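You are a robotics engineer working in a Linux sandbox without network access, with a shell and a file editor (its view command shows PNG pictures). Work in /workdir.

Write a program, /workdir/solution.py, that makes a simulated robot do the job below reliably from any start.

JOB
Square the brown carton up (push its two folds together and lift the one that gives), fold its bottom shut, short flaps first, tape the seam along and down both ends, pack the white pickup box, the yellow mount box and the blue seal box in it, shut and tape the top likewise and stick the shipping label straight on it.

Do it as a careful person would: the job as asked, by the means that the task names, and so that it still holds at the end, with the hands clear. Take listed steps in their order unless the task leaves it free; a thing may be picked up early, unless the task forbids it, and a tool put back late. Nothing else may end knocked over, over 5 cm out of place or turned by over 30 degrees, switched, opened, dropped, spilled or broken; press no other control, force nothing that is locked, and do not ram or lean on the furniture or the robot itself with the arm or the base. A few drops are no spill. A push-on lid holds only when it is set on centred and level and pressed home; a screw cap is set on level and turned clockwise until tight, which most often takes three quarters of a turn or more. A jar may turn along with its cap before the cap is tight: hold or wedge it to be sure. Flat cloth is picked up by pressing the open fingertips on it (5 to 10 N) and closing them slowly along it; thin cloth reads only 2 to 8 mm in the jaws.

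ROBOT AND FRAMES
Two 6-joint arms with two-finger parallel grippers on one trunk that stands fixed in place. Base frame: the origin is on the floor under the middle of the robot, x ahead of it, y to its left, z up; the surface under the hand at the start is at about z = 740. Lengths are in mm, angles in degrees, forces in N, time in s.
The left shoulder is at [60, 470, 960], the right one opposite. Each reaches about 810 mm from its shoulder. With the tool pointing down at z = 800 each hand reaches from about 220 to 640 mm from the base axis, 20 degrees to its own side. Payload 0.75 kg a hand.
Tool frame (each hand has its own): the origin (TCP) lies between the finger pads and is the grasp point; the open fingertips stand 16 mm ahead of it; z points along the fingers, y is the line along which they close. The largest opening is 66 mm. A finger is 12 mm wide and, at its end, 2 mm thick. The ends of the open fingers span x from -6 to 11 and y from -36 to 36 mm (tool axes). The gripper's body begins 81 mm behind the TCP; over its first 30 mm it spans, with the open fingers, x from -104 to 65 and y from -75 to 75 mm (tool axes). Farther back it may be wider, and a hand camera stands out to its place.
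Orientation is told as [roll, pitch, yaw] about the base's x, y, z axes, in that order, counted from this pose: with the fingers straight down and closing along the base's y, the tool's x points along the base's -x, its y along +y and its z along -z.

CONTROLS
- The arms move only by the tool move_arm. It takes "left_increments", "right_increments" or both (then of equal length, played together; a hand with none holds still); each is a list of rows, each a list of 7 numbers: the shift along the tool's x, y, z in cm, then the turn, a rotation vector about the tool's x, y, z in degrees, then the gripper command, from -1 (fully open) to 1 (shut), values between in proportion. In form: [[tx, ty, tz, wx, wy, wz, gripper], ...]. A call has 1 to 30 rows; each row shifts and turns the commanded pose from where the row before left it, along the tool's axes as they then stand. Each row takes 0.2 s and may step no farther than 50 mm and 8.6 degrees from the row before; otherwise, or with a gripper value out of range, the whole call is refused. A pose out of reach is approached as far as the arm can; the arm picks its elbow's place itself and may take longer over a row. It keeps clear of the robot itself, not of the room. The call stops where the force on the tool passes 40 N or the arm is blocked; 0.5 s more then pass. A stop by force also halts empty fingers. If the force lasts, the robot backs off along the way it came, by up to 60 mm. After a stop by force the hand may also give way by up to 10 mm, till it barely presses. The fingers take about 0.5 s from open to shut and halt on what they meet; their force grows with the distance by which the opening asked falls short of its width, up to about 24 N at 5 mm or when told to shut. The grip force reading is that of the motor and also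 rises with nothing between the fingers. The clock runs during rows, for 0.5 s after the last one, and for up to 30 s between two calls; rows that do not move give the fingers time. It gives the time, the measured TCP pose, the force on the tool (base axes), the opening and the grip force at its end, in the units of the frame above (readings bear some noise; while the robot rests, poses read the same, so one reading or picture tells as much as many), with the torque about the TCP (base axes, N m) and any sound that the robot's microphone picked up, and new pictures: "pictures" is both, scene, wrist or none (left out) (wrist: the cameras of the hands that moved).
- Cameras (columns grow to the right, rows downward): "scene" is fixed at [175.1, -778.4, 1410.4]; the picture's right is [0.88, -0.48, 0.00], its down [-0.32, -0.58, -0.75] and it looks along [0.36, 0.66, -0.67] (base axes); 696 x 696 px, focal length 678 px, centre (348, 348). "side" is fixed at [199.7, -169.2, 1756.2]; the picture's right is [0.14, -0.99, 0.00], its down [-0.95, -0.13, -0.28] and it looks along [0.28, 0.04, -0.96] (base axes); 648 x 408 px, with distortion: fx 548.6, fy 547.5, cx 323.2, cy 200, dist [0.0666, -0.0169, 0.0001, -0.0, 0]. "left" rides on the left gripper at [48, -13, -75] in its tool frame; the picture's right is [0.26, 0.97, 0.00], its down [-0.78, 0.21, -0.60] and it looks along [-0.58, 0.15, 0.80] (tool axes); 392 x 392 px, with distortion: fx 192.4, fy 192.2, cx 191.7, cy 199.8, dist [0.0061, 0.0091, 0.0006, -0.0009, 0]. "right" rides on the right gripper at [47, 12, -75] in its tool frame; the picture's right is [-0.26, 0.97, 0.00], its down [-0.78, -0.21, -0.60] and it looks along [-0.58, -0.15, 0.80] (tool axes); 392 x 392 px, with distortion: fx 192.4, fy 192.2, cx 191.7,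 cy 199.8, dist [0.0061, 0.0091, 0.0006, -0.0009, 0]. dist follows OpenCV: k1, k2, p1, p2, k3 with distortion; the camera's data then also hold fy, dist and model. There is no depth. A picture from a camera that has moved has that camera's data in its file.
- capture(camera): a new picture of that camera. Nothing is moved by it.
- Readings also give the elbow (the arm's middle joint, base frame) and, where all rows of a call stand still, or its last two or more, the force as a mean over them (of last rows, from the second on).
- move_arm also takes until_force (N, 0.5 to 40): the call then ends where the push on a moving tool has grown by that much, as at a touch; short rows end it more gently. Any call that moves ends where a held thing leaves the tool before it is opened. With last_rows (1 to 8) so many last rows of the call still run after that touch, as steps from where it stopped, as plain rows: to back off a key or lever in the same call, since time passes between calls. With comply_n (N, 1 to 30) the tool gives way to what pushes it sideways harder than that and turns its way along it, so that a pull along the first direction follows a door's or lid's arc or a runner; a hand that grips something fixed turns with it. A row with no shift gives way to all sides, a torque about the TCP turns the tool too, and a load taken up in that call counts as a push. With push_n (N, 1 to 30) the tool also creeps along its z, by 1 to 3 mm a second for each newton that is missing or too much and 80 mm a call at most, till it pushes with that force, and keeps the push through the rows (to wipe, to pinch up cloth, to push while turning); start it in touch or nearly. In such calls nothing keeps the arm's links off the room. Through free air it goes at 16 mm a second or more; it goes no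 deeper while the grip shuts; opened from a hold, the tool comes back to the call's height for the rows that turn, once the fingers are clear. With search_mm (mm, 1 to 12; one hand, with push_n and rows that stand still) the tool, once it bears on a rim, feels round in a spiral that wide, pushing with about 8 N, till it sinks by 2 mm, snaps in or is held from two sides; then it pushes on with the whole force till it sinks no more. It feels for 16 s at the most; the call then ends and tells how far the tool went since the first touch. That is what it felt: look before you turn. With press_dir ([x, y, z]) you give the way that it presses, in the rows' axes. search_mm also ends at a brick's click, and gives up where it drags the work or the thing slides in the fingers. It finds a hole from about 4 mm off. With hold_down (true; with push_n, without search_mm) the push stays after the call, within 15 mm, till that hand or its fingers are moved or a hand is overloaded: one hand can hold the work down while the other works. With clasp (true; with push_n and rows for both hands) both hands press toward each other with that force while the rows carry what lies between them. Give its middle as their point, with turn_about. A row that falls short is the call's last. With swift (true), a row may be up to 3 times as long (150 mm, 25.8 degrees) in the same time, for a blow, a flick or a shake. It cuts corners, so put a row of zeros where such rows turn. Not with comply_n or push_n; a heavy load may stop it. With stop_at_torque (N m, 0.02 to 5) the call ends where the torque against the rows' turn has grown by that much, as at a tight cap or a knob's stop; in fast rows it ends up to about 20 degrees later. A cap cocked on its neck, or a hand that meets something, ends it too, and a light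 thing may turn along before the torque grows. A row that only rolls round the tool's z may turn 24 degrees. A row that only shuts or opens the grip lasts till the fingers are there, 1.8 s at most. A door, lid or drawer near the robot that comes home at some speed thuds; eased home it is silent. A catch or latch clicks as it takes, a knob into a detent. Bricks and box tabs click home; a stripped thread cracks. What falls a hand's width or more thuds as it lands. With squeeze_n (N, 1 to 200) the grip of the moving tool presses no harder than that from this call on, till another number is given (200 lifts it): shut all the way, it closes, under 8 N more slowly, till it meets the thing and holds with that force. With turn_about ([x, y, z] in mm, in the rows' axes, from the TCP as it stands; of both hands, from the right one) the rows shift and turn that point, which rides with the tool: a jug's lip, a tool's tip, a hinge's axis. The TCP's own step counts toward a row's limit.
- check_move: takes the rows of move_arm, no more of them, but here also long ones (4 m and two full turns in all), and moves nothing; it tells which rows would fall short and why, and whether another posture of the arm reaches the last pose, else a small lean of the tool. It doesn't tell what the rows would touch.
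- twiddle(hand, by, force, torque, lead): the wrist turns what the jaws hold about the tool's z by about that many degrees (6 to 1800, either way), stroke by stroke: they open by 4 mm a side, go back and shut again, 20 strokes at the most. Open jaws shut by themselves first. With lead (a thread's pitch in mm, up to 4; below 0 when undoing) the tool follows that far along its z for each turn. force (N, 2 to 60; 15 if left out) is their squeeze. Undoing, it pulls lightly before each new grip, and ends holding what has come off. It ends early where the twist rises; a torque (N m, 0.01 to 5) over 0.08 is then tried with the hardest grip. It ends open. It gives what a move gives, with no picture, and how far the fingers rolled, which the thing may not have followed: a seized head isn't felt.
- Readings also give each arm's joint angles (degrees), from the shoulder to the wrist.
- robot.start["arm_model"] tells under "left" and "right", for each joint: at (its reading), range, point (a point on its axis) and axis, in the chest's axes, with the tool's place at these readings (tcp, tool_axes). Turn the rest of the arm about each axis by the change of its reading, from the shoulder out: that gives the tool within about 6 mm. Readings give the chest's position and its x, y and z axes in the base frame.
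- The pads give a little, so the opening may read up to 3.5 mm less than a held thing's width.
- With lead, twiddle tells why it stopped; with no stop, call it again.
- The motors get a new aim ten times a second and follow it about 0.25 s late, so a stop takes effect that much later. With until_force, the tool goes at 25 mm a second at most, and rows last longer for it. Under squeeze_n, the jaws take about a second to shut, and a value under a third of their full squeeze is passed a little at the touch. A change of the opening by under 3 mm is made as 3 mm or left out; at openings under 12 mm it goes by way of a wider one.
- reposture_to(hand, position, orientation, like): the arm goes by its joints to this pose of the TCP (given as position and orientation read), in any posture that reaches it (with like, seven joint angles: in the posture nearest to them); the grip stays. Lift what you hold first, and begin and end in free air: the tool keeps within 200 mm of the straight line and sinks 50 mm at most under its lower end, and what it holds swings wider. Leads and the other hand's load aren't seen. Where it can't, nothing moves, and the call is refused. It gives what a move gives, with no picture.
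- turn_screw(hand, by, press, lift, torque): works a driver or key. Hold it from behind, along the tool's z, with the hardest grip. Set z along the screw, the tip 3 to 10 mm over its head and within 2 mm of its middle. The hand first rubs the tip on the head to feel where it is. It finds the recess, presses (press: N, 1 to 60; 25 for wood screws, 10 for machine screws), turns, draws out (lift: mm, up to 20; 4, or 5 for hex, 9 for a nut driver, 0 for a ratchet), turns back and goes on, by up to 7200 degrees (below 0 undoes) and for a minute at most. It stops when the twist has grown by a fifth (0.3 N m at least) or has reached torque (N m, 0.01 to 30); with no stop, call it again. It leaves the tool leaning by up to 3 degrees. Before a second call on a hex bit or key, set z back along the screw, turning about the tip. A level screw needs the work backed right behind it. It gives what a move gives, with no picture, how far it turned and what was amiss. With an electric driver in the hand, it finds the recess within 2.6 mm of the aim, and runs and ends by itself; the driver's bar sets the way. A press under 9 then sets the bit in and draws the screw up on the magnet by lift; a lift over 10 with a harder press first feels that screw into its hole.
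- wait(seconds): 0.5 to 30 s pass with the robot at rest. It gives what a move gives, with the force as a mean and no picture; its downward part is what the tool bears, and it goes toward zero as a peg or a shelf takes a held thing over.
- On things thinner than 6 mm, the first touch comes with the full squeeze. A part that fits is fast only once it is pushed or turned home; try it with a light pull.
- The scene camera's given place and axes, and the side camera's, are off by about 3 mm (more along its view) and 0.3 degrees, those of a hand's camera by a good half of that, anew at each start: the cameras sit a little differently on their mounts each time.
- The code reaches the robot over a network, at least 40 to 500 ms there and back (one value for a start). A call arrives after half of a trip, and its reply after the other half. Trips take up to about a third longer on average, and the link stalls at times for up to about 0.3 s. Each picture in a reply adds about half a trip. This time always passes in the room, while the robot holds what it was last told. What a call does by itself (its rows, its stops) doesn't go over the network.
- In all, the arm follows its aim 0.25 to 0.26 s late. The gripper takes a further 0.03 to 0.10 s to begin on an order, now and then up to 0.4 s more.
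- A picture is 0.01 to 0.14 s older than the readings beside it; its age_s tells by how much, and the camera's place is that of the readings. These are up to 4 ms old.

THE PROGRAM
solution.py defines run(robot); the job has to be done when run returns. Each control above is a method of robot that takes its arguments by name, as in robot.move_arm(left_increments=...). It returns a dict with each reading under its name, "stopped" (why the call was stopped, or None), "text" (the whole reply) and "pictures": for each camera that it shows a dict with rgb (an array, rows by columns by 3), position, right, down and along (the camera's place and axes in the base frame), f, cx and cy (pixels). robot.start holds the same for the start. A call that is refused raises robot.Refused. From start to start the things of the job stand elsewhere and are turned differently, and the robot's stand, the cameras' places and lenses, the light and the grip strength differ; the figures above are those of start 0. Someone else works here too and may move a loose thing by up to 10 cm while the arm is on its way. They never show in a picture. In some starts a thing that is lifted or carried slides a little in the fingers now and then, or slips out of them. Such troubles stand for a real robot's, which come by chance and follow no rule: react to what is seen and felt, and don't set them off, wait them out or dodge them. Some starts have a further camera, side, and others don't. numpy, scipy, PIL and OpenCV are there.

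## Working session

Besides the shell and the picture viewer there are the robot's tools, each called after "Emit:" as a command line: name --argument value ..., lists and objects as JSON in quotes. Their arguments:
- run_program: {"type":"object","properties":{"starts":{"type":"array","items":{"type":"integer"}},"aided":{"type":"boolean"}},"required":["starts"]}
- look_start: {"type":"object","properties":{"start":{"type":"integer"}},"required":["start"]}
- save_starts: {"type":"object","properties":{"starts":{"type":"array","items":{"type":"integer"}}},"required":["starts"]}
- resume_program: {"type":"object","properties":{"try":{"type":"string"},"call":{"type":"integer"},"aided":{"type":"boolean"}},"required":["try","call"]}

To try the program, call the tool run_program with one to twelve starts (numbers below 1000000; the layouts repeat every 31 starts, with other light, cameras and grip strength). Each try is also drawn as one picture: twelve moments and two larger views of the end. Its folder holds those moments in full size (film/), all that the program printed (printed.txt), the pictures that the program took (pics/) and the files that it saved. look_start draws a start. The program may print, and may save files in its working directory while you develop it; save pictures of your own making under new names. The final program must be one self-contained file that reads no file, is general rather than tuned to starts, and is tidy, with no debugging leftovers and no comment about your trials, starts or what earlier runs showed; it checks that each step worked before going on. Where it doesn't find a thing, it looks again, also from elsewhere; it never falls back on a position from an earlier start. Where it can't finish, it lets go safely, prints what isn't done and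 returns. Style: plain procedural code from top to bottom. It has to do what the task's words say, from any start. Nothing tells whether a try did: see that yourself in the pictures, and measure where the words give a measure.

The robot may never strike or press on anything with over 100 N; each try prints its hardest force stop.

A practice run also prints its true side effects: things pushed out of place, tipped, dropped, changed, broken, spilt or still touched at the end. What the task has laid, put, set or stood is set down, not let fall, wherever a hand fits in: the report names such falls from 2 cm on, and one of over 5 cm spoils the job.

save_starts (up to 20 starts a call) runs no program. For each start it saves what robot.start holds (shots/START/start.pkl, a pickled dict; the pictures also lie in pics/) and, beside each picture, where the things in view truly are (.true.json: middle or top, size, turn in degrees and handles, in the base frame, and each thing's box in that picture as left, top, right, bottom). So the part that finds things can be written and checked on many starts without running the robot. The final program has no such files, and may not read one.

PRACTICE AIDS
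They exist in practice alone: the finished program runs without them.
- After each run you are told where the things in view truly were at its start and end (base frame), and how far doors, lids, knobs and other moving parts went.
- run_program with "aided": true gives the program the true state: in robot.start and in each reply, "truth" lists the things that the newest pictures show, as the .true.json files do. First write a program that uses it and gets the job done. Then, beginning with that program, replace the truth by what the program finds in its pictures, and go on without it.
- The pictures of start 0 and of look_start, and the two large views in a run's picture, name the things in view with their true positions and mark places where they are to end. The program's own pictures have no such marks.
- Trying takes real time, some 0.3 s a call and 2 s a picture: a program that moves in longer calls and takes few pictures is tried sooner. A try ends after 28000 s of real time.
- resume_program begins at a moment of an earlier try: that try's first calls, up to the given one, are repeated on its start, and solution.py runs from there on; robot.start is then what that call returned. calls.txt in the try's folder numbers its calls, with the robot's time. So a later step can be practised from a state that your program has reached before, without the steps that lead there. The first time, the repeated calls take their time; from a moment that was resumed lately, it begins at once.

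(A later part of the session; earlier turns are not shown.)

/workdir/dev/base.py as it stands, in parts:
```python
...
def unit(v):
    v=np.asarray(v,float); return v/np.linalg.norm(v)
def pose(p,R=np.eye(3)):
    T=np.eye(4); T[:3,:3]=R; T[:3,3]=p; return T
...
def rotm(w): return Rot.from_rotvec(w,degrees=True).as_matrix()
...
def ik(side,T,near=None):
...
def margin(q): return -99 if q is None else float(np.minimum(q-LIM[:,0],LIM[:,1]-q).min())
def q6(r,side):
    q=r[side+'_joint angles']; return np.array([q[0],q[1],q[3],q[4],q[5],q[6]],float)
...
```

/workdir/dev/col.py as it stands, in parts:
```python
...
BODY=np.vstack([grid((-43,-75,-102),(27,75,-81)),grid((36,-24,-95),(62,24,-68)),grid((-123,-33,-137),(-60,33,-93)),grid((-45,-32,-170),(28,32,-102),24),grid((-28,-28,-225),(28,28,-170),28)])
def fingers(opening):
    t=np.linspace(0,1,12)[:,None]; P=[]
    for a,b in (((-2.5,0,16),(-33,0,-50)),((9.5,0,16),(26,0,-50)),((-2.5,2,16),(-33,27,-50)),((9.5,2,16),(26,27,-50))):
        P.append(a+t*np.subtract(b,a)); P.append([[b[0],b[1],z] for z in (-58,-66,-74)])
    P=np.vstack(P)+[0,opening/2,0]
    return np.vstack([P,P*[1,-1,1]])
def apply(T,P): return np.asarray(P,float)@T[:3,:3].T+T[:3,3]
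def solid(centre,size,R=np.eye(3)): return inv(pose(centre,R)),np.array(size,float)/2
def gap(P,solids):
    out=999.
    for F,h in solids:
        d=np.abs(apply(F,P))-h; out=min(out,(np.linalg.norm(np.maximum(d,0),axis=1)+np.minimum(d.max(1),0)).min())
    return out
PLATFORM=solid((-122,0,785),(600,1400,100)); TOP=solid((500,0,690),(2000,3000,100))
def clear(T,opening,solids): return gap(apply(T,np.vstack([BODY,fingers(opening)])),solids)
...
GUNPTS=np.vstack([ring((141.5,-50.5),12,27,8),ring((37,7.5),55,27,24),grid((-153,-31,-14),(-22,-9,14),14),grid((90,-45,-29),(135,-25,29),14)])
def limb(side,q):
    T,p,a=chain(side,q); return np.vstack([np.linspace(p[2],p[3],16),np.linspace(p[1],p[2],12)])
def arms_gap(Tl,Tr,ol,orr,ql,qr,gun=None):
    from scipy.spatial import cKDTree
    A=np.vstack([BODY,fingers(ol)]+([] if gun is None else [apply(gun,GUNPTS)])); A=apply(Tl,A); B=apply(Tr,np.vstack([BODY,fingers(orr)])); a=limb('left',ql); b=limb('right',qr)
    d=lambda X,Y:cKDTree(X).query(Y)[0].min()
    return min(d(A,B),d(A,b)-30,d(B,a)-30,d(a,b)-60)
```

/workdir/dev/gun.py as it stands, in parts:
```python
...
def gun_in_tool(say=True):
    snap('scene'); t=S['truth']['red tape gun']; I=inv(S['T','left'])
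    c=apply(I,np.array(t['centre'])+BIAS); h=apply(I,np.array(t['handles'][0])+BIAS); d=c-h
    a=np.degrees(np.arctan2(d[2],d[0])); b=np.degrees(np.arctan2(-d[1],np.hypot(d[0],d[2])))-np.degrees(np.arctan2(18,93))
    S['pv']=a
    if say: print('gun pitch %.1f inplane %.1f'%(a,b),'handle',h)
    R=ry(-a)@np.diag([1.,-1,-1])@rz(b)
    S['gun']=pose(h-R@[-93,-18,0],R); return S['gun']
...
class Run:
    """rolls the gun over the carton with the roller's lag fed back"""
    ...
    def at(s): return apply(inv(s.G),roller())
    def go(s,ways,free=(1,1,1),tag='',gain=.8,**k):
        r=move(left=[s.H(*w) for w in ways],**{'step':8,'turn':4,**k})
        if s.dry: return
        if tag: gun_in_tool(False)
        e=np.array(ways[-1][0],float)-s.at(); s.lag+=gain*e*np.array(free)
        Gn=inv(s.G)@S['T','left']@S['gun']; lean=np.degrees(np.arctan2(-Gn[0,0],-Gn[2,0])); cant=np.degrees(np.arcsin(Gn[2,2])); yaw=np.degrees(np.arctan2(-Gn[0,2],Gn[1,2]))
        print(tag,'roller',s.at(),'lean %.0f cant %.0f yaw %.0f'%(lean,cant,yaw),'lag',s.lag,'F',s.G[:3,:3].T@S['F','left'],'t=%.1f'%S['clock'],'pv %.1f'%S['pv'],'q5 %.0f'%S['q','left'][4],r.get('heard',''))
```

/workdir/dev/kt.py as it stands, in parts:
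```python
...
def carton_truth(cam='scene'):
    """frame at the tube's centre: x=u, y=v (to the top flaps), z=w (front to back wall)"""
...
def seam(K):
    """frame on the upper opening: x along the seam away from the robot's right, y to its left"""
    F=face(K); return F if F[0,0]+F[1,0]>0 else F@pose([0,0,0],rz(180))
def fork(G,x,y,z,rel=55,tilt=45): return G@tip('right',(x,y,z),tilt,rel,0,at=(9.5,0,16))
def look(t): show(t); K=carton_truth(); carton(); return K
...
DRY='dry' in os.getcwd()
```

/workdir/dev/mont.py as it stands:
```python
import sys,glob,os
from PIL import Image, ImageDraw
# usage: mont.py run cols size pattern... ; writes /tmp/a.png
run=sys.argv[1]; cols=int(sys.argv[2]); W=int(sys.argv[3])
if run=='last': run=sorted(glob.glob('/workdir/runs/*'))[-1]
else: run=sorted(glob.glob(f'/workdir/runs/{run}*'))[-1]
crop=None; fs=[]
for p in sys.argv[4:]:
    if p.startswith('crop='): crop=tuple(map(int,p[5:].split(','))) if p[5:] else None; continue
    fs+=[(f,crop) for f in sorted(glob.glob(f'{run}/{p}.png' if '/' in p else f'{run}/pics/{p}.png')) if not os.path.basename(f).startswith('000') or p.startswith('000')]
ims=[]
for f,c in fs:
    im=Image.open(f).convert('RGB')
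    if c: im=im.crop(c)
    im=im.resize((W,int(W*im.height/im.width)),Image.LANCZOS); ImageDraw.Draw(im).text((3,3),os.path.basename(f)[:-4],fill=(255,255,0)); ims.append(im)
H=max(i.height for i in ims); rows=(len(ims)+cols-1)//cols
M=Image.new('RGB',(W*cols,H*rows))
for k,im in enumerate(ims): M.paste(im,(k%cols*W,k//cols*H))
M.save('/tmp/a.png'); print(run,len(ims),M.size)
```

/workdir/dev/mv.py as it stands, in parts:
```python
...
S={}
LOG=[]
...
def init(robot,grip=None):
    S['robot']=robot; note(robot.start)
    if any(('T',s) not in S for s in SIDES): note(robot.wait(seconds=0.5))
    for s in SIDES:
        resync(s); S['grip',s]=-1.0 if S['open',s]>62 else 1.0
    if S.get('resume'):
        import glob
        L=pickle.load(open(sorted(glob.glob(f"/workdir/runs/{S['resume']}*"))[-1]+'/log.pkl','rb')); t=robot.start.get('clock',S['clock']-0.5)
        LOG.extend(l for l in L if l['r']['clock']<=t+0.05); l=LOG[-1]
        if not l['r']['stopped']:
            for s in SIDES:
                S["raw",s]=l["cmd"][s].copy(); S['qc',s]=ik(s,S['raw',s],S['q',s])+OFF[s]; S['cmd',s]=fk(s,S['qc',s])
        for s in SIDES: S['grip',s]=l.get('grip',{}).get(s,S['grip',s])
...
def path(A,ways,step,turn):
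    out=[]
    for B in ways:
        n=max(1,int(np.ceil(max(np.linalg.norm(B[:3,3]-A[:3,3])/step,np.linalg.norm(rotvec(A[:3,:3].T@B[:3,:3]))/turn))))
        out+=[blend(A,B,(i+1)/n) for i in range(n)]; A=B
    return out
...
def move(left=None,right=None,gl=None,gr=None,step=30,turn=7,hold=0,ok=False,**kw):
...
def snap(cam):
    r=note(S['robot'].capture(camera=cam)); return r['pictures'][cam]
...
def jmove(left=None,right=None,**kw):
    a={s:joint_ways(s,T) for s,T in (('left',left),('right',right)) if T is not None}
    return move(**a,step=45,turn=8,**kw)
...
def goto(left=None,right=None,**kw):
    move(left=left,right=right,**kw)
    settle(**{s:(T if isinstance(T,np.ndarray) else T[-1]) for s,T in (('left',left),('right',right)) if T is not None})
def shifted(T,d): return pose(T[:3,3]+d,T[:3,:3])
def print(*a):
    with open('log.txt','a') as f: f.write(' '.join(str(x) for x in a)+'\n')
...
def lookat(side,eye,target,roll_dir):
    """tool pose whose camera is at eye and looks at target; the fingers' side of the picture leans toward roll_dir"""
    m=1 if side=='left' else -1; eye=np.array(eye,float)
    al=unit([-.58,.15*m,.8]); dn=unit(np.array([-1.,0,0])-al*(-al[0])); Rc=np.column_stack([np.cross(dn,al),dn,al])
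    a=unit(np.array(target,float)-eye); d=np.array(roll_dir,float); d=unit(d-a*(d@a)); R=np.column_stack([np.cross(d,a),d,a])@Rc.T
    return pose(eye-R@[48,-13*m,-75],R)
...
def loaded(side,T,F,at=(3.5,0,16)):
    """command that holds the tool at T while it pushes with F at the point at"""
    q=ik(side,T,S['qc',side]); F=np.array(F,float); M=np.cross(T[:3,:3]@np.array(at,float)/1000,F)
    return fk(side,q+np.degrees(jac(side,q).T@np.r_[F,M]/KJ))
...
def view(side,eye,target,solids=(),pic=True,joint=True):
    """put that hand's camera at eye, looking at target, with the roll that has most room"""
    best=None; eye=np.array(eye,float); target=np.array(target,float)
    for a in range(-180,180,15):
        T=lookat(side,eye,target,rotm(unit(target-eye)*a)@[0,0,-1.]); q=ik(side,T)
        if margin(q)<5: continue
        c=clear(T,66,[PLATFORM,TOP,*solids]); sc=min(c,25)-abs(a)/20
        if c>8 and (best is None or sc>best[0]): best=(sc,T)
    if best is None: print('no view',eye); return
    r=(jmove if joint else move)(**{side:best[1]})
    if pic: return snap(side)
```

```bash
cd /workdir; dev/l 230 | grep -v '^ carton'; python3 dev/mont.py last 3 400 '*left' crop=250,100,650,500 $(ls runs/055_start10/pics | grep scene.png | tail -21 | sed 's/.png//' | sed -n '17p;19p;21p')
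```

```text
/workdir/runs/055_start10
K [379.1  -2.3 866. ] u [-0.71, -0.71, -0.0] v [0.0, -0.0, -1.0] res 0.4 theta 87.5
at t=242.8 l p=[517. 275. 763.] e=[-2.  7. -2.] F=[ 3. -1.  1.] o=65.9 r p=[433.  22. 936.] e=[ -9.  -3. -29.] F=[-1. -2. 16.] o=65.9
gun pitch 40.1 inplane -1.2 handle [-30.3  -6.4 -34.9]
gun pitch 40.7 inplane -1.3 handle [-29.9  -6.8 -35.7]
gun pitch 40.1 inplane -1.6 handle [-31.2  -7.2 -36.9]
gun pitch 40.7 inplane -0.4 handle [-33.2   3.4 -39.3]
over roller [-155.9    5.5   -4. ] lean -2 cant 1 yaw -0 lag [-3.3 -4.4 13.2] F [11.5 13.4 -9.6] t=261.2 pv 40.7 q5 63 
beside roller [-138.7    3.3  -66. ] lean -3 cant 2 yaw -0 lag [-4.3 -7.1 26. ] F [-15.6 -19.8  -1.8] t=262.7 pv 40.9 q5 53 
near roller [-130.8    2.4  -57.4] lean -2 cant 3 yaw -0 lag [-2.1 -9.  31.9] F [ -3.   -4.7 -10.2] t=264.0 pv 40.4 q5 54 
wall roller [-123.2   -2.6  -47. ] lean -3 cant 2 yaw -0 lag [-2.1 -7.  29.5] F [-10.1  -9.9  -5.7] t=265.5 pv 40.8 q5 55 
wall roller [-124.2   -0.7  -27.2] lean -2 cant 2 yaw -1 lag [-2.1 -6.4 27.3] F [-6.6 -4.2 -7.8] t=266.8 pv 40.4 q5 57 
wall roller [-125.5   -2.9  -13.9] lean -2 cant 2 yaw -0 lag [-2.1 -4.1 26.5] F [-1.   1.4 -9.7] t=267.8 pv 40.6 q5 59 
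wall roller [-121.7   -0.8    6.7] lean -2 cant 2 yaw -1 lag [-2.1 -3.4 18.7] F [ 2.   5.1 -7.9] t=268.9 pv 40.4 q5 62 
edge roller [-118.9   -0.8    7.9] lean -3 cant 1 yaw -1 lag [-2.1 -2.8 19.5] F [ 1.8  3.6 -9.3] t=269.7 pv 40.9 q5 63 
edge roller [-119.5    2.9    7.4] lean -2 cant 2 yaw -0 lag [-2.1 -5.1 19.5] F [-5.3 -2.6 -8.2] t=270.8 pv 40.8 q5 63 
top roller [-123.2    7.3    0.4] lean -0 cant 3 yaw -0 lag [ -2.1 -10.9  19.5] F [-10.3 -11.5   0.8] t=272.0 pv 41.0 q5 62 rip
top roller [-124.5   10.3   -4.3] lean 2 cant 4 yaw 0 lag [ 25.5 -19.2  19.5] F [-7.8 -4.5 -0.1] t=273.1 pv 40.5 q5 62 
top t=273.1 l p=[ 281. -119. 1099.] e=[26. 12. 11.] F=[-2. -9. -0.] o=21.8 r p=[433.  22. 936.] e=[ -9.  -3. -29.] F=[ 0. -0. 18.] o=65.9
K [379.2  -2.3 866. ] u [-0.7, -0.71, -0.0] v [0.0, -0.0, -1.0] res 0.4 theta 87.4
top roller [ 39.7 -15.3 -16.5] lean 19 cant 4 yaw -2 lag [-22.3  -6.9  19.5] F [ -2.1 -15.5  -3.8] t=281.5 pv 40.6 q5 44 
top roller [ 58.7  -1.3 -20.9] lean 32 cant 2 yaw -4 lag [-37.3  -5.9  19.5] F [  2.1 -14.1  -2.9] t=283.8 pv 40.5 q5 46 
top roller [ 84.7   2.4 -17.9] lean 40 cant -0 yaw -4 lag [-41.1  -7.8  19.5] F [-3.4  5.7 -3.7] t=285.8 pv 40.3 q5 52 
press t=292.5 l p=[ 508.  116. 1062.] e=[1. 1. 7.] F=[-5.  2. -3.] o=21.8 r p=[353. -60. 919.] e=[-1. -1. -6.] F=[2. 2. 5.] o=65.9
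K [552.6 -69.9 866.3] u [-1.0, 0.05, 0.0] v [-0.0, -0.0, -1.0] res 0.5 theta 87.4
/workdir/runs/055_start10 6 (1200, 800)
```

View /tmp/a.png

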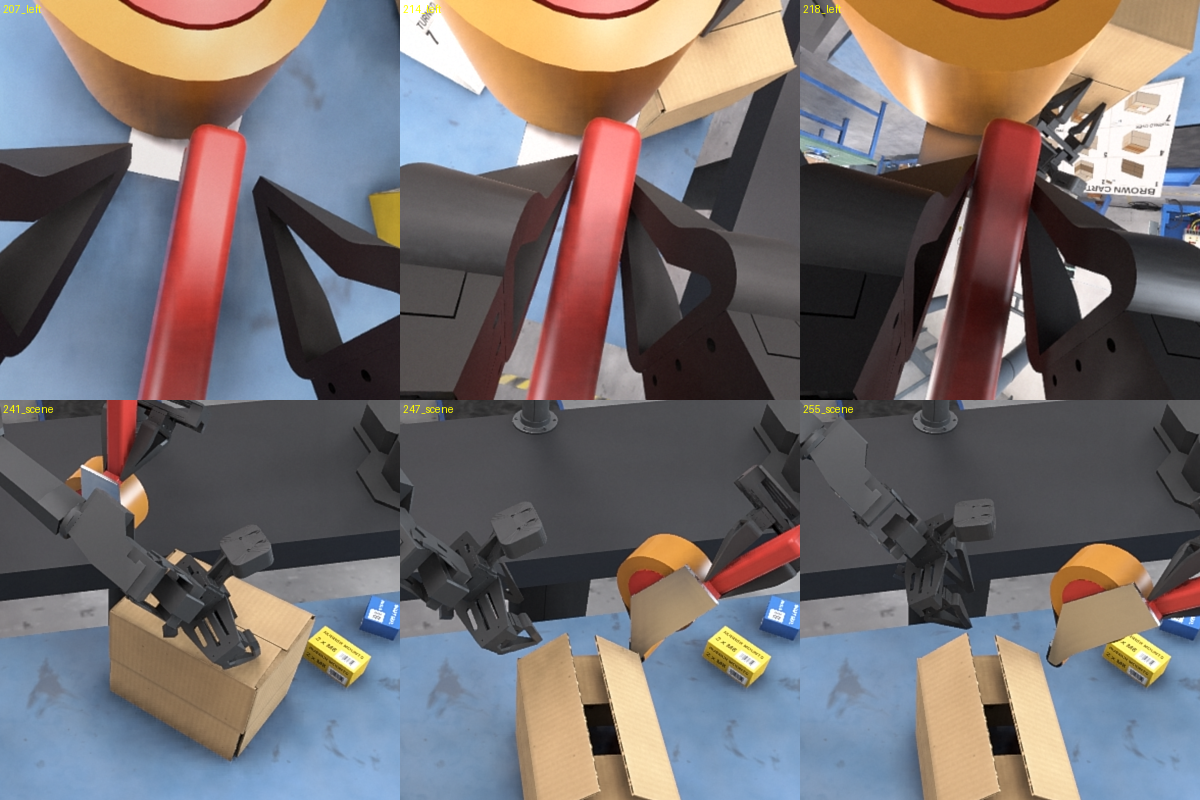

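```bash
cd /workdir; grep -n "26[24]\.[07] s" runs/055_start10/calls.txt; cat > solution.py <<'E'
import sys; sys.path.insert(0,'/workdir/dev')
from kt import *
S['resume']='055'
@guard
def run(robot):
    G=seam(carton_truth()) if not DRY else pose([380,-2,916.8],rz(45))
    S['gun']=pose([0,0,0],ry(-40)@np.diag([1.,-1,-1]))@pose([48,20,5])
    if not DRY: gun_in_tool()
    g=Run(G,DRY); g.lag=np.array([-2,-8,24.])
    g.go([((-125.5,0,-55),0,(5,0,0))],(0,1,0),'wall'); g.lag[2]=28
    for z in (-40,-25,-12,-4): g.go([((-125.5,0,z),0,(5,0,0))],(0,1,.5),'wall')
    for z in range(0,25,3):
        g.go([((-125.5,0,z),0,(4.5,0,0))],(0,.5,0),'edge')
        if DRY or g.at()[0]>-113: break
    g.lag[2]=8
    g.go([((-100,0,15.5),0,(2,0,-12))],(0,1,0),'top')
    g.go([((-90,0,15.5),0,(2,0,-12))],(1,1,0),'top'); look('top')
    if not DRY and g.at()[0]<-105: return
    move(right=shifted(S['cmd','right'],[0,0,50])); move(right=shifted(S['cmd','right'],[0,-150,30]))
    g.go([((-20,0,15.5),25,(2,0,-12))],(1,1,0),'top'); g.go([((40,0,15.5),40,(2,0,-12))],(1,1,0),'top'); g.go([((80,0,15.5),50,(2,0,-12))],(1,1,0),'top')
    view('right',apply(G,(-250,-110,50)),apply(G,(-110,0,-30)))
    jmove(right=fork(G,-70,-20,70,30,40)); goto(right=fork(G,-50,-20,20,30,40)); move(right=loaded('right',fork(G,-50,-20,3.5,30,40),[0,0,-16]),step=8); look('press')
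E
python3 dev/dry.py 055 264.0; grep "no view" /tmp/dry/log.txt
```

```text
177:177 262.7 s move_arm
179:179 264.0 s move_arm
180:180 264.0 s capture
DRY ok 44 s
```

Emit:
resume_program --try "055_start10" --call 180 --aided true

```text
start 10: the program ran to its end; ended at 307 s after 40 calls; force stops 0; side effects: pack carton front bottom is still touched; pack gun is still touched; picture: runs/056_start10/film.png
truly, at the start (base frame, mm): white pickup box middle [309.0, -508.0, 757.0], turned -71.0 degrees; brown carton inside top [344.0, -109.0, 818.0], turned -87.0 degrees; yellow mount box middle [366.0, 218.0, 760.0], turned 34.0 degrees; blue seal box middle [341.0, 96.0, 755.0], turned -35.0 degrees; shipping label middle [568.0, -398.0, 815.0], turned -95.0 degrees; brown carton left bottom flap middle [302.0, -76.0, 748.0], turned to 0.0 degrees (shut 90.0, open 0.0); brown carton left wall middle [387.0, -72.0, 748.0], turned to 2.0 degrees (shut 90.0, open 0.0); brown carton front bottom flap middle [300.0, -111.0, 742.0], turned to 0.0 degrees (shut 90.0, open 0.0); brown carton left top flap middle [471.0, -67.0, 748.0], turned to 0.0 degrees (shut 90.0, open 0.0); brown carton front top flap middle [477.0, -102.0, 742.0], turned to 0.0 degrees (shut 90.0, open 0.0); brown carton back wall middle [396.0, -256.0, 751.0], turned to 178.0 degrees (shut 90.0, open 0.0); brown carton back bottom flap middle [307.0, -261.0, 751.0], turned to 0.0 degrees (shut 90.0, open 0.0); brown carton back top flap middle [484.0, -252.0, 751.0], turned to 0.0 degrees (shut 90.0, open 0.0); label feeder middle [594.0, -400.0, 777.0], turned -95.0 degrees; red tape gun middle [549.0, 230.0, 769.0], turned -78.0 degrees
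truly, at the end (base frame, mm): brown carton middle [368.0, 10.0, 866.0], turned -134.0 degrees; white pickup box middle [309.0, -508.0, 757.0], turned -71.0 degrees; brown carton inside top [424.0, -43.0, 911.0], turned -134.0 degrees; yellow mount box middle [366.0, 218.0, 760.0], turned 34.0 degrees; blue seal box middle [297.0, 326.0, 755.0], turned -35.0 degrees; shipping label middle [568.0, -398.0, 815.0], turned -95.0 degrees; brown carton right bottom flap middle [372.0, -100.0, 913.0], turned to 90.0 degrees (shut 90.0, open 0.0); brown carton front bottom flap middle [396.0, -17.0, 917.0], turned to 90.3 degrees (shut 90.0, open 0.0); red tape gun middle [486.0, 101.0, 1060.0], turned -139.0 degrees; brown carton back bottom flap middle [447.0, -75.0, 917.0], turned to 90.3 degrees (shut 90.0, open 0.0); brown carton right wall middle [344.0, -127.0, 866.0], turned to 87.5 degrees (shut 90.0, open 0.0); brown carton left bottom flap middle [472.0, 9.0, 913.0], turned to 90.0 degrees (shut 90.0, open 0.0); brown carton back wall middle [475.0, -101.0, 866.0], turned to 92.5 degrees (shut 90.0, open 0.0); brown carton left wall middle [499.0, 35.0, 866.0], turned to 87.5 degrees (shut 90.0, open 0.0); brown carton back top flap middle [475.0, -102.0, 778.0], turned to -0.8 degrees (shut 90.0, open 0.0); brown carton left top flap middle [499.0, 34.0, 781.0], turned to 1.4 degrees (shut 90.0, open 0.0)
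truly, parts that move: brown carton left bottom flap turns from 90 (shut) to 0 (open) degrees: 0 at the start, 0 to 90 on the way, 90 at the end; brown carton left wall turns from 90 (shut) to 0 (open) degrees: 2 at the start, 2 to 87.5 on the way, 87.5 at the end; brown carton front bottom flap turns from 90 (shut) to 0 (open) degrees: 0 at the start, 0 to 90.3 on the way, 90.3 at the end; brown carton left top flap turns from 90 (shut) to 0 (open) degrees: 0 at the start, 0 to 1.4 on the way, 1.4 at the end; brown carton front top flap turns from 90 (shut) to 0 (open) degrees: 0 at the start, 0 to 0 on the way, 0 at the end; brown carton back wall turns from 90 (shut) to 0 (open) degrees: 178 at the start, 92.5 to 178 on the way, 92.5 at the end; brown carton back bottom flap turns from 90 (shut) to 0 (open) degrees: 0 at the start, 0 to 90.3 on the way, 90.3 at the end; brown carton back top flap turns from 90 (shut) to 0 (open) degrees: 0 at the start, -2 to 1.9 on the way, -0.8 at the end
```

```bash
cd /workdir; dev/l 230 | grep -v '^ carton'; python3 dev/mont.py last 2 600 "$(ls runs/056_start10/pics | grep right.png | tail -1 | sed 's/.png//')" crop=280,130,680,530 $(ls runs/056_start10/pics | grep scene.png | tail -1 | sed 's/.png//')
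```

```text
/workdir/runs/056_start10
K [379.2  -2.3 866. ] u [-0.7, -0.71, -0.0] v [0.0, -0.0, -1.0] res 0.4 theta 87.4
gun pitch 45.1 inplane -0.9 handle [-22.7   1.9 -37.6]
wall roller [-124.2   -6.1  -29.6] lean 1 cant 1 yaw -1 lag [-2.  -3.1 24. ] F [ 4.1 15.2 -9.9] t=266.0 pv 44.9 q5 61 rip
wall roller [-124.4   -3.6  -11.1] lean 2 cant 0 yaw -0 lag [-2.  -0.3 16.4] F [  6.3  17.3 -12.9] t=267.3 pv 45.6 q5 66 rip
wall roller [-124.5   -2.4   -7.8] lean 1 cant -0 yaw -0 lag [-2.   1.7  9.6] F [  5.8  15.3 -12.3] t=268.1 pv 46.9 q5 69 
wall roller [-120.5    2.5    6.1] lean -0 cant 0 yaw -0 lag [-2.  -0.3  2.3] F [ 6.2 14.8 -7.8] t=269.0 pv 46.8 q5 76 rip
wall roller [-118.     1.     6.7] lean -1 cant 0 yaw -0 lag [-2.  -1.1 -2. ] F [ 4.8 16.3 -9.5] t=269.8 pv 46.7 q5 77 
edge roller [-120.9   -3.6    5.3] lean -1 cant -0 yaw -1 lag [-2.   0.3 -2. ] F [-11.6  -9.7   7.1] t=270.7 pv 46.8 q5 76 
edge roller [-120.7   -0.2    7.2] lean -0 cant 0 yaw -1 lag [-2.   0.4 -2. ] F [ 2.4 11.8 -8.4] t=271.6 pv 46.7 q5 77 
edge roller [-59.2 -18.3  16. ] lean -11 cant -1 yaw -1 lag [-2.   7.8 -2. ] F [ 10.   13.2 -10.6] t=272.4 pv 49.0 q5 80 
top roller [-71.5   2.2  15.4] lean -5 cant 1 yaw -1 lag [-2.  6.  8.] F [ -8.7 -15.3  12.5] t=273.7 pv 49.9 q5 78 rip
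top roller [-70.8   3.8  15. ] lean -3 cant 2 yaw -1 lag [-17.3   3.    8. ] F [ -8.9 -13.3  13.4] t=275.0 pv 49.5 q5 77 
top t=275.0 l p=[ 308.  -94. 1124.] e=[ -5.  -2. -14.] F=[  3. -16.  13.] o=21.7 r p=[433.  21. 936.] e=[ -9.  -3. -29.] F=[ 1. -0. 16.] o=65.9
K [379.5  -2.4 866. ] u [-0.71, -0.71, -0.0] v [0.0, -0.0, -1.0] res 0.5 theta 87.5
top roller [-9.3 -0.2 15. ] lean 23 cant 2 yaw -1 lag [-25.9   3.1   8. ] F [-1.1 -8.4  6.8] t=282.2 pv 49.1 q5 58 rip, rip, rip, rip
top roller [46.2  4.9 13.5] lean 37 cant 1 yaw -1 lag [-30.8  -0.8   8. ] F [-2.7  3.   5.2] t=285.5 pv 48.3 q5 60 rip, rip
top roller [68.8  4.1 13.8] lean 50 cant 1 yaw -1 lag [-21.9  -4.    8. ] F [-6.1  9.8  2.5] t=288.1 pv 48.4 q5 66 rip
press t=307.0 l p=[ 525.  132. 1081.] e=[ -9.  -4. -20.] F=[ 1. -0.  5.] o=22.5 r p=[356. -56. 936.] e=[ -3.  -5. -23.] F=[-5. -7. 21.] o=65.9
K [419.5 -42.3 866.2] u [-0.69, -0.72, 0.0] v [-0.0, -0.0, -1.0] res 0.5 theta 87.5
/workdir/runs/056_start10 2 (1200, 600)
```

View /tmp/a.png

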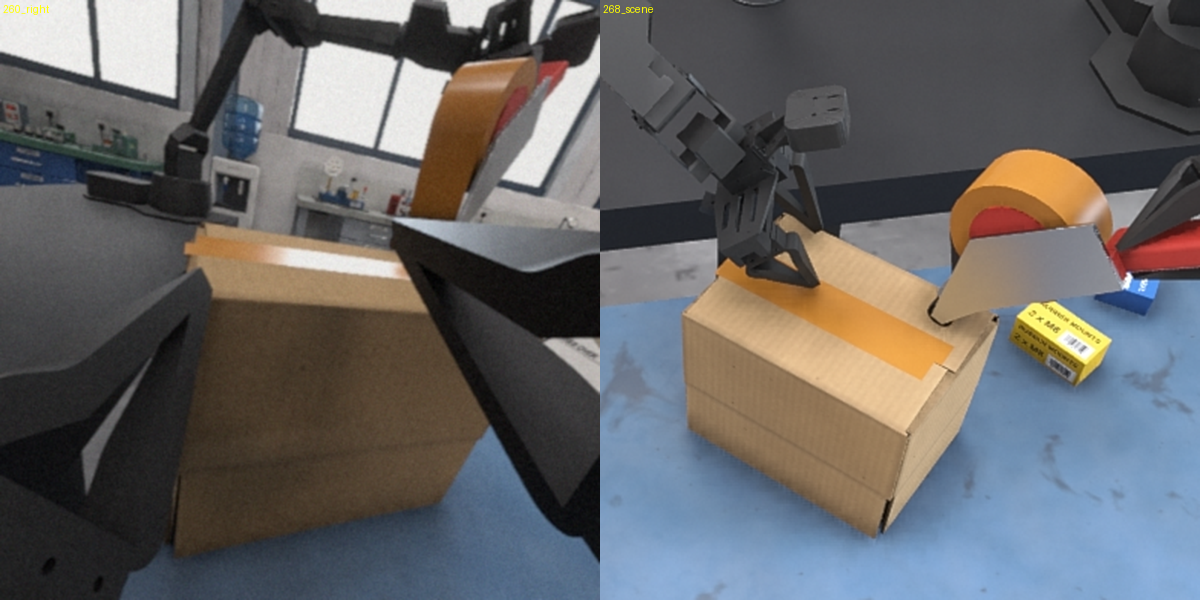

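```bash
cd /workdir; python3 - <<'E'
import sys; sys.path.insert(0,'dev')
from base import *
np.set_printoptions(suppress=True,precision=1,linewidth=200)
for run,t0,t1 in (('055',259,268),('056',262,310)):
    L=pickle.load(open(f'runs/{run}_start10/log.pkl','rb'))
    for l in L:
        r=l['r']
        if t0<r['clock']<t1:
            t={x['name']:x for x in r['truth']}; c=l['cmd']['left']; qc=ik('left',c,q6(r,'left'))
            print(run,round(r['clock'],1),np.array(r['left_position']),'cmd-',c[:3,3]-r['left_position'],'dq',qc-q6(r,'left'),'R',np.array(r['right_position']).round(0),t.get('red tape gun',{}).get('centre'),t.get('brown carton',{}).get('centre'),r.get('heard',''))
E
cat runs/056_start10/pics/260_right.json | head -c 400
```

```text
055 261.2 [ 236.8 -155.7 1105. ] cmd- [ 1.6 -1.  11.8] dq [-0.2  0.2 -2.3  0.5  0.6  0.1] R [429.  18. 930.] [230.0, -152.0, 1052.0] [329.0, 51.0, 866.0] 
055 262.7 [ 249.9 -152.9 1041.6] cmd- [ 4.1  2.9 31.8] dq [-0.6 -2.4 -0.7  0.7 -0.5 -0.2] R [429.  18. 930.] [244.0, -146.0, 989.0] [329.0, 51.0, 866.0] 
055 264.0 [ 260.9 -147.3 1051.1] cmd- [ 3.2  3.5 35.3] dq [-0.6 -2.5 -1.4  1.   0.1 -0.3] R [429.  18. 930.] [254.0, -141.0, 998.0] [329.0, 51.0, 866.0] 
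055 265.5 [ 265.7 -144.9 1061.1] cmd- [20.6 10.1 31.9] dq [-1.9 -2.3 -0.8 -0.2 -0.2 -2.5] R [429.  18. 930.] [259.0, -139.0, 1008.0] [329.0, 51.0, 866.0] 
055 266.8 [ 265.8 -143.4 1080.6] cmd- [16.4  9.8 29.9] dq [-1.6 -2.  -1.1  0.1  0.4 -1.6] R [429.  18. 930.] [258.0, -138.0, 1028.0] [329.0, 51.0, 866.0] 
055 267.8 [ 266.6 -142.4 1094.6] cmd- [15.5  9.6 28.3] dq [-1.4 -1.7 -1.5 -0.1  0.6 -2.1] R [429.  18. 930.] [259.0, -138.0, 1042.0] [329.0, 51.0, 866.0] 
056 262.7 [ 249.9 -152.9 1041.6] cmd- [ 4.1  2.9 31.8] dq [-0.6 -2.4 -0.7  0.7 -0.5 -0.2] R [429.  18. 930.] [244.0, -146.0, 989.0] [329.0, 51.0, 866.0] 
056 266.0 [ 275.3 -136.4 1087.4] cmd- [23.8  6.5 -2.9] dq [-1.7  0.4  0.2 -2.1 -0.5 -1.9] R [429.  18. 930.] [265.0, -133.0, 1029.0] [329.0, 51.0, 866.0] rip
056 267.3 [ 276.3 -130.8 1106.4] cmd- [18.9  4.9 -1.2] dq [-1.1 -0.2  1.3 -3.1 -1.2 -1.8] R [429.  18. 930.] [265.0, -129.0, 1048.0] [329.0, 51.0, 866.0] rip
056 268.1 [ 271.4 -130.7 1109.8] cmd- [21.7  6.8 -1.1] dq [-1.4  0.   0.8 -3.  -0.6 -2.4] R [429.  18. 930.] [261.0, -128.0, 1051.0] [329.0, 51.0, 866.0] 
056 269.0 [ 268.5 -130.1 1121.5] cmd- [23.8  7.2 -6.5] dq [-1.6 -0.3  2.3 -2.5 -1.3 -2. ] R [429.  18. 930.] [258.0, -127.0, 1063.0] [329.0, 51.0, 866.0] rip
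056 269.8 [ 269.5 -131.2 1122.2] cmd- [23.8  6.6 -7.3] dq [-1.7 -0.6  3.  -2.3 -1.9 -1.6] R [429.  18. 930.] [260.0, -127.0, 1063.0] [329.0, 51.0, 866.0] 
056 270.7 [ 270.1 -133.4 1121.9] cmd- [21.6  7.4 -6.6] dq [-1.7 -0.8  3.  -1.7 -1.6 -0.8] R [429.  18. 930.] [261.0, -130.0, 1063.0] [329.0, 51.0, 866.0] 
056 271.6 [ 269.8 -131.5 1123.3] cmd- [20.6  7.  -4.4] dq [-1.4 -0.4  2.  -2.1 -0.9 -1.2] R [429.  18. 930.] [260.0, -128.0, 1064.0] [329.0, 51.0, 866.0] 
056 272.4 [ 293.2 -121.9 1125. ] cmd- [-2.9 -2.6 -3.6] dq [ 0.6 -1.8  4.5 -1.5 -2.9  3. ] R [429.  18. 930.] [290.0, -113.0, 1062.0] [329.0, 51.0, 866.0] 
056 273.7 [ 298.  -106.9 1128.4] cmd- [-14.6  -6.6 -10.9] dq [ 1.2 -0.9  3.6  0.5 -2.   5.2] R [429.  18. 930.] [287.0, -100.0, 1068.0] [329.0, 51.0, 866.0] rip
056 275.0 [ 303.7 -102.8 1129.6] cmd- [ -4.7  -2.6 -14.5] dq [ 0.4 -0.7  3.7  0.  -1.8  3.4] R [429.  18. 930.] [291.0, -97.0, 1070.0] [329.0, 51.0, 866.0] 
056 276.1 [ 304.9 -102.3 1129.8] cmd- [ -5.9  -3.1 -14.7] dq [ 0.5 -0.6  3.6  0.  -1.7  3.4] R [419.  13. 936.] [293.0, -97.0, 1070.0] [331.0, 49.0, 866.0] 
056 277.9 [ 304.9 -102.2 1129.8] cmd- [ -5.9  -3.2 -14.7] dq [ 0.5 -0.6  3.5  0.  -1.7  3.4] R [ 422. -136.  973.] [293.0, -97.0, 1070.0] [331.0, 49.0, 866.0] 
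056 282.2 [ 414.7    1.4 1124.4] cmd- [ -6.9  -1.8 -16.8] dq [ 0.9 -0.9  4.2 -0.6 -3.  -1.1] R [ 420. -137.  973.] [384.0, -10.0, 1081.0] [333.0, 47.0, 866.0] rip, rip, rip, rip
056 285.5 [ 481.3   78.6 1102.2] cmd- [ -6.6  -2.4 -21.3] dq [ 1.  -0.5  4.1 -0.6 -2.8 -4.3] R [ 420. -137.  974.] [445.0, 59.0, 1073.0] [333.0, 47.0, 866.0] rip, rip
056 288.1 [ 523.2  121.1 1075.9] cmd- [ -4.8  -1.  -18.9] dq [ 0.7 -0.7  4.1 -0.3 -2.7 -6.8] R [ 420. -137.  974.] [483.0, 97.0, 1060.0] [333.0, 47.0, 866.0] rip
056 294.8 [ 524.3  121.5 1076.2] cmd- [ -5.9  -1.4 -19.2] dq [ 0.8 -0.9  4.2 -0.5 -2.8 -5.7] R [ 282. -170.  942.] [484.0, 97.0, 1060.0] [324.0, 28.0, 866.0] rip
056 301.4 [ 547.   150.1 1086.1] cmd- [-28.6 -30.  -29.1] dq [ 4.4 -0.5  5.  -1.  -2.5 -5.5] R [ 313. -101.  940.] [508.0, 124.0, 1070.0] [380.0, 74.0, 889.0] 
056 302.8 [ 527.4  123.2 1077.6] cmd- [ -9.   -3.1 -20.6] dq [ 1.  -1.   4.8 -0.1 -2.7 -4.1] R [339. -74. 988.] [487.0, 100.0, 1061.0] [369.0, 8.0, 866.0] 
056 303.8 [ 527.3  123.3 1077.4] cmd- [ -8.9  -3.2 -20.4] dq [ 1.  -1.   4.8 -0.2 -2.7 -4.2] R [353. -58. 954.] [487.0, 100.0, 1061.0] [369.0, 8.0, 866.0] 
056 304.7 [ 527.4  123.5 1077.2] cmd- [ -9.   -3.4 -20.2] dq [ 1.1 -1.   4.8 -0.2 -2.7 -4.3] R [354. -55. 953.] [487.0, 101.0, 1061.0] [369.0, 8.0, 866.0] 
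056 305.5 [ 527.5  123.6 1077.1] cmd- [ -9.1  -3.5 -20.1] dq [ 1.1 -1.   4.7 -0.2 -2.7 -4.3] R [355. -56. 950.] [487.0, 101.0, 1061.0] [369.0, 8.0, 866.0] 
056 307.0 [ 527.5  124.2 1076.7] cmd- [ -9.1  -4.1 -19.7] dq [ 1.1 -1.   4.7 -0.2 -2.8 -4.3] R [352. -57. 932.] [486.0, 101.0, 1060.0] [368.0, 10.0, 866.0] 
{"position": [276.3, -255.2, 969.8], "right": [0.975, 0.0174, 0.2215], "down": [0.2116, -0.3768, -0.9018], "along": [0.0677, 0.9261, -0.371], "f": 192.4, "cx": 191.7, "cy": 199.8, "fy": 192.2, "dist": [0.0061, 0.0091, 0.0006, -0.0009, 0], "model": "radial", "age_s": 0.018}
```

```bash
cd /workdir
python3 - <<'E'
s=open('/workdir/dev/mv.py').read()
s=s.replace("<=t+0.05); l=LOG[-1]","<=t+0.4); l=LOG[-1]")
s=s.replace("    r=(jmove if joint else move)(**{side:best[1]})","    r=travel(side,best[1],solids)")
s+='''
def room(side,qa,qb,solids):
    """least clearance on the straight joint path"""
    other='left' if side=='right' else 'right'; n=int(np.abs(qb-qa).max()/6)+2; c=999
    for t in np.linspace(0,1,n)[1:]:
        q=qa+(qb-qa)*t; T=fk(side,q); P=np.vstack([BODY,fingers(S['open',side])])
        if side=='left' and S.get('gun') is not None: P=np.vstack([P,apply(S['gun'],GUNPTS)])
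        Q={side:q,other:S['q',other]}; c=min(c,gap(apply(T,P),[PLATFORM,TOP,*solids]),gap(limb(side,q)[:16],solids)-30,arms_gap(fk('left',Q['left']),fk('right',Q['right']),S['open','left'],S['open','right'],Q['left'],Q['right'],S.get('gun')))
    return c
def travel(side,T,solids,need=18,**kw):
    q0=S['qc',side]; q1=ik(side,T); A=S['cmd',side]; best=None
    need=min(need,room(side,q1,q1,solids)-2)
    def ups(T,q):
        back=unit((SH[side]-T[:3,3])*[1,1,0]); out=[]
        for d in ([0,0,60],[0,0,130],back*90+[0,0,90],back*200+[0,0,130]):
            r=ik(side,shifted(T,d),q)
            if margin(r)>2: out.append([r])
        return [[]]+out
    for w in sorted(([q0,*a,*b,q1] for a in ups(A,q0) for b in ups(T,q1)),key=lambda w:sum(np.abs(b-a).max() for a,b in zip(w,w[1:]))):
        c=min(room(side,a,b,solids) for a,b in zip(w,w[1:]))
        if best is None or c>best[0]: best=(c,w)
        if c>=need: break
    if best[0]<min(need,8): print('travel: tight',round(best[0]))
    ways=[]
    for a,b in zip(best[1],best[1][1:]):
        n=int(np.abs(b-a).max()/5)+1; ways+=[fk(side,a+(b-a)*(i+1)/n) for i in range(n)]
    return move(**{side:ways},step=45,turn=8,**kw)
def box_of(G,h=0): return solid(G[:3,3]+[0,0,-88+h/2],(228,158,184+h),G[:3,:3])
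'''
open('/workdir/dev/mv.py','w').write(s)
E
tail -2 runs/056_start10/calls.txt
cat > solution.py <<'E'
import sys; sys.path.insert(0,'/workdir/dev')
from kt import *
S['resume']='056'
@guard
def run(robot):
    G=seam(carton_truth()) if not DRY else pose([419,-42,916.8],rz(46))
    S['gun']=pose([0,0,0],ry(-49)@np.diag([1.,-1,-1]))@pose([48,20,5])
    move(right=shifted(S['cmd','right'],[0,0,70]))
    for h in (40,80):
        r=move(left=shifted(S['cmd','left'],[0,0,h])); print(r.get('heard')); snap('scene')
    view('right',apply(G,(-250,-40,50)),apply(G,(-110,0,-30)),[box_of(G)]); view('right',apply(G,(-230,-70,-10)),apply(G,(-110,0,-30)),[box_of(G)]); look('end')
E
python3 dev/dry.py 056 -1; grep "no view\|tight" /tmp/dry/log.txt
```

```text
219 307.0 s move_arm
220 307.1 s capture
DRY ok 27 s
travel: tight -15
travel: tight -27
```

```bash
cd /workdir; python3 - <<'E'
import sys; sys.path.insert(0,'dev')
from mv import *
G=pose([419,-42,916.8],rz(46))
for eye in ((-250,-40,50),(-230,-70,-10),(-230,-20,100),(-260,0,60)):
  for a in range(-180,180,45):
    e=apply(G,eye); t=apply(G,(-110,0,-30)); T=lookat('right',e,t,rotm(unit(t-e)*a)@[0,0,-1.]); q=ik('right',T)
    if margin(q)>0: sys.stdout.write(f"{eye} {a} {q.round()} hand {clear(T,66,[box_of(G)]):.0f} plat {clear(T,66,[PLATFORM,TOP]):.0f}\n")
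E
```

```text
(-250, -40, 50) -180 [ 39.  -0. 123.  31.  41. -46.] hand 39 plat 120
(-250, -40, 50) -135 [ 26.   8. 125.  65.  58. -48.] hand 54 plat 138
(-250, -40, 50) -90 [ 20.  17. 134.  94.  73. -43.] hand 48 plat 105
(-250, -40, 50) -45 [ 25.  25. 146. -52. -89. 149.] hand 42 plat 59
(-250, -40, 50) 45 [  67.   12.  151.   40.  -68. -154.] hand 38 plat -7
(-250, -40, 50) 90 [ 67.  -0. 140. -96.  39.  20.] hand 32 plat 65
(-250, -40, 50) 135 [ 55.  -4. 129. -27.  28. -18.] hand 30 plat 112
(-230, -70, -10) -180 [  29.   10.  128.   73.   42. -109.] hand 9 plat 117
(-230, -70, -10) -135 [ 21.  24. 119.  76.  72. -83.] hand 14 plat 110
(-230, -70, -10) -90 [ 19.  39. 117.  90.  94. -61.] hand 31 plat 70
(-230, -70, -10) -45 [ 23.  49. 124. 113. 112. -36.] hand 17 plat 0
(-230, -70, -10) 45 [  51.   37.  147.    8. -102. -131.] hand 17 plat -13
(-230, -70, -10) 90 [  54.   13.  149.   17.  -56. -100.] hand 11 plat 44
(-230, -70, -10) 135 [ 43.   3. 140. -39. -15. -21.] hand 5 plat 86
(-230, -20, 100) -180 [ 44.   5. 107.  13.  63. -17.] hand 47 plat 138
(-230, -20, 100) -135 [ 32.   5. 115.  46.  61. -11.] hand 55 plat 146
(-230, -20, 100) -90 [ 26.   3. 132.  83.  57.  -9.] hand 54 plat 131
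(-230, -20, 100) -45 [ 32.   2. 148. -49. -55. 170.] hand 51 plat 87
(-230, -20, 100) 0 [ 56.   0. 152.  14. -52. 171.] hand 45 plat 24
(-230, -20, 100) 45 [  71.   -1.  141. -104.   47.  -16.] hand 43 plat 41
(-230, -20, 100) 90 [ 69.   1. 123. -56.  52. -25.] hand 41 plat 111
(-230, -20, 100) 135 [ 58.   3. 110. -19.  60. -24.] hand 38 plat 135
(-260, 0, 60) -180 [ 47.  -4. 126.  18.  36. -14.] hand 60 plat 113
(-260, 0, 60) -135 [ 33.  -2. 135.  73.  42. -38.] hand 55 plat 121
(-260, 0, 60) -90 [ 28.   7. 147. 117.  61. -48.] hand 56 plat 75
(-260, 0, 60) -45 [ 42.  19. 155. -20. -87. 144.] hand 55 plat 40
(-260, 0, 60) 45 [  80.   13.  142. -107.   71.   12.] hand 45 plat -2
(-260, 0, 60) 90 [ 76.   4. 130. -73.  56.  13.] hand 45 plat 71
(-260, 0, 60) 135 [ 63.  -2. 124. -34.  43.   7.] hand 48 plat 103
```

```bash
cd /workdir; sed -i "s/sc=min(c,25)-abs(a)\/20/sc=min(c,25)-np.abs(q-S['qc',side]).sum()\/20/" dev/mv.py; python3 dev/dry.py 056 -1; grep "no view\|tight" /tmp/dry/log.txt
```

```text
DRY ok 10 s
```

Emit:
resume_program --try "056_start10" --call 219 --aided true

```text
start 10: the program ran to its end; ended at 316 s after 11 calls; force stops 0; side effects: pack gun is still touched; picture: runs/057_start10/film.png
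truly, at the start (base frame, mm): white pickup box middle [309.0, -508.0, 757.0], turned -71.0 degrees; brown carton inside top [344.0, -109.0, 818.0], turned -87.0 degrees; yellow mount box middle [366.0, 218.0, 760.0], turned 34.0 degrees; blue seal box middle [341.0, 96.0, 755.0], turned -35.0 degrees; shipping label middle [568.0, -398.0, 815.0], turned -95.0 degrees; brown carton left bottom flap middle [302.0, -76.0, 748.0], turned to 0.0 degrees (shut 90.0, open 0.0); brown carton left wall middle [387.0, -72.0, 748.0], turned to 2.0 degrees (shut 90.0, open 0.0); brown carton front bottom flap middle [300.0, -111.0, 742.0], turned to 0.0 degrees (shut 90.0, open 0.0); brown carton left top flap middle [471.0, -67.0, 748.0], turned to 0.0 degrees (shut 90.0, open 0.0); brown carton front top flap middle [477.0, -102.0, 742.0], turned to 0.0 degrees (shut 90.0, open 0.0); brown carton back wall middle [396.0, -256.0, 751.0], turned to 178.0 degrees (shut 90.0, open 0.0); brown carton back bottom flap middle [307.0, -261.0, 751.0], turned to 0.0 degrees (shut 90.0, open 0.0); brown carton back top flap middle [484.0, -252.0, 751.0], turned to 0.0 degrees (shut 90.0, open 0.0); label feeder middle [594.0, -400.0, 777.0], turned -95.0 degrees; red tape gun middle [549.0, 230.0, 769.0], turned -78.0 degrees
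truly, at the end (base frame, mm): brown carton middle [369.0, 7.0, 866.0], turned -134.0 degrees; white pickup box middle [309.0, -508.0, 757.0], turned -71.0 degrees; brown carton inside top [424.0, -46.0, 911.0], turned -134.0 degrees; yellow mount box middle [366.0, 218.0, 760.0], turned 34.0 degrees; blue seal box middle [297.0, 326.0, 755.0], turned -35.0 degrees; shipping label middle [568.0, -398.0, 815.0], turned -95.0 degrees; brown carton right wall middle [345.0, -129.0, 866.0], turned to 87.5 degrees (shut 90.0, open 0.0); red tape gun middle [491.0, 109.0, 1155.0], turned -139.0 degrees; brown carton right bottom flap middle [372.0, -102.0, 913.0], turned to 90.0 degrees (shut 90.0, open 0.0); brown carton right top flap middle [345.0, -129.0, 781.0], turned to 0.0 degrees (shut 90.0, open 0.0); brown carton back bottom flap middle [448.0, -77.0, 917.0], turned to 90.3 degrees (shut 90.0, open 0.0); brown carton back wall middle [476.0, -104.0, 866.0], turned to 92.5 degrees (shut 90.0, open 0.0); brown carton front bottom flap middle [397.0, -19.0, 917.0], turned to 90.3 degrees (shut 90.0, open 0.0); brown carton back top flap middle [476.0, -104.0, 778.0], turned to -0.2 degrees (shut 90.0, open 0.0); brown carton left bottom flap middle [472.0, 6.0, 913.0], turned to 90.0 degrees (shut 90.0, open 0.0); brown carton left wall middle [500.0, 32.0, 866.0], turned to 87.5 degrees (shut 90.0, open 0.0)
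truly, parts that move: brown carton left bottom flap turns from 90 (shut) to 0 (open) degrees: 0 at the start, 0 to 90 on the way, 90 at the end; brown carton left wall turns from 90 (shut) to 0 (open) degrees: 2 at the start, 2 to 87.5 on the way, 87.5 at the end; brown carton front bottom flap turns from 90 (shut) to 0 (open) degrees: 0 at the start, 0 to 90.3 on the way, 90.3 at the end; brown carton left top flap turns from 90 (shut) to 0 (open) degrees: 0 at the start, 0 to 1.9 on the way, 1.4 at the end; brown carton front top flap turns from 90 (shut) to 0 (open) degrees: 0 at the start, 0 to 0 on the way, 0 at the end; brown carton back wall turns from 90 (shut) to 0 (open) degrees: 178 at the start, 92.5 to 178 on the way, 92.5 at the end; brown carton back bottom flap turns from 90 (shut) to 0 (open) degrees: 0 at the start, 0 to 90.3 on the way, 90.3 at the end; brown carton back top flap turns from 90 (shut) to 0 (open) degrees: 0 at the start, -2 to 1.9 on the way, -0.2 at the end
```

```bash
cd /workdir; dev/l 230; python3 dev/mont.py last 3 440 $(ls runs/057_start10/pics | grep right.png | tail -2 | sed 's/.png//') crop=280,130,680,530 $(ls runs/057_start10/pics | grep scene.png | tail -1 | sed 's/.png//')
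```

```text
/workdir/runs/057_start10
K [419.6 -42.2 866.2] u [-0.69, -0.72, -0.0] v [0.0, -0.0, -1.0] res 0.5 theta 87.5
None
snap
end t=315.8 l p=[ 529.  136. 1185.] e=[-13.  -8.  -3.] F=[-10.   4.  -9.] o=21.7 r p=[ 325. -170.  896.] e=[ 2.  1. -3.] F=[-8. -2.  3.] o=65.9
K [420.5 -45.  866.2] u [-0.69, -0.72, 0.0] v [-0.0, -0.0, -1.0] res 0.5 theta 87.5
 carton [369.0, 7.0, 866.0] -134.0 90 bB=90.3 fB=90.3 lB=90.0 rB=90.0 lW=87.5 rW=87.5 back [476.0, -104.0, 866.0]
/workdir/runs/057_start10 3 (1320, 440)
```

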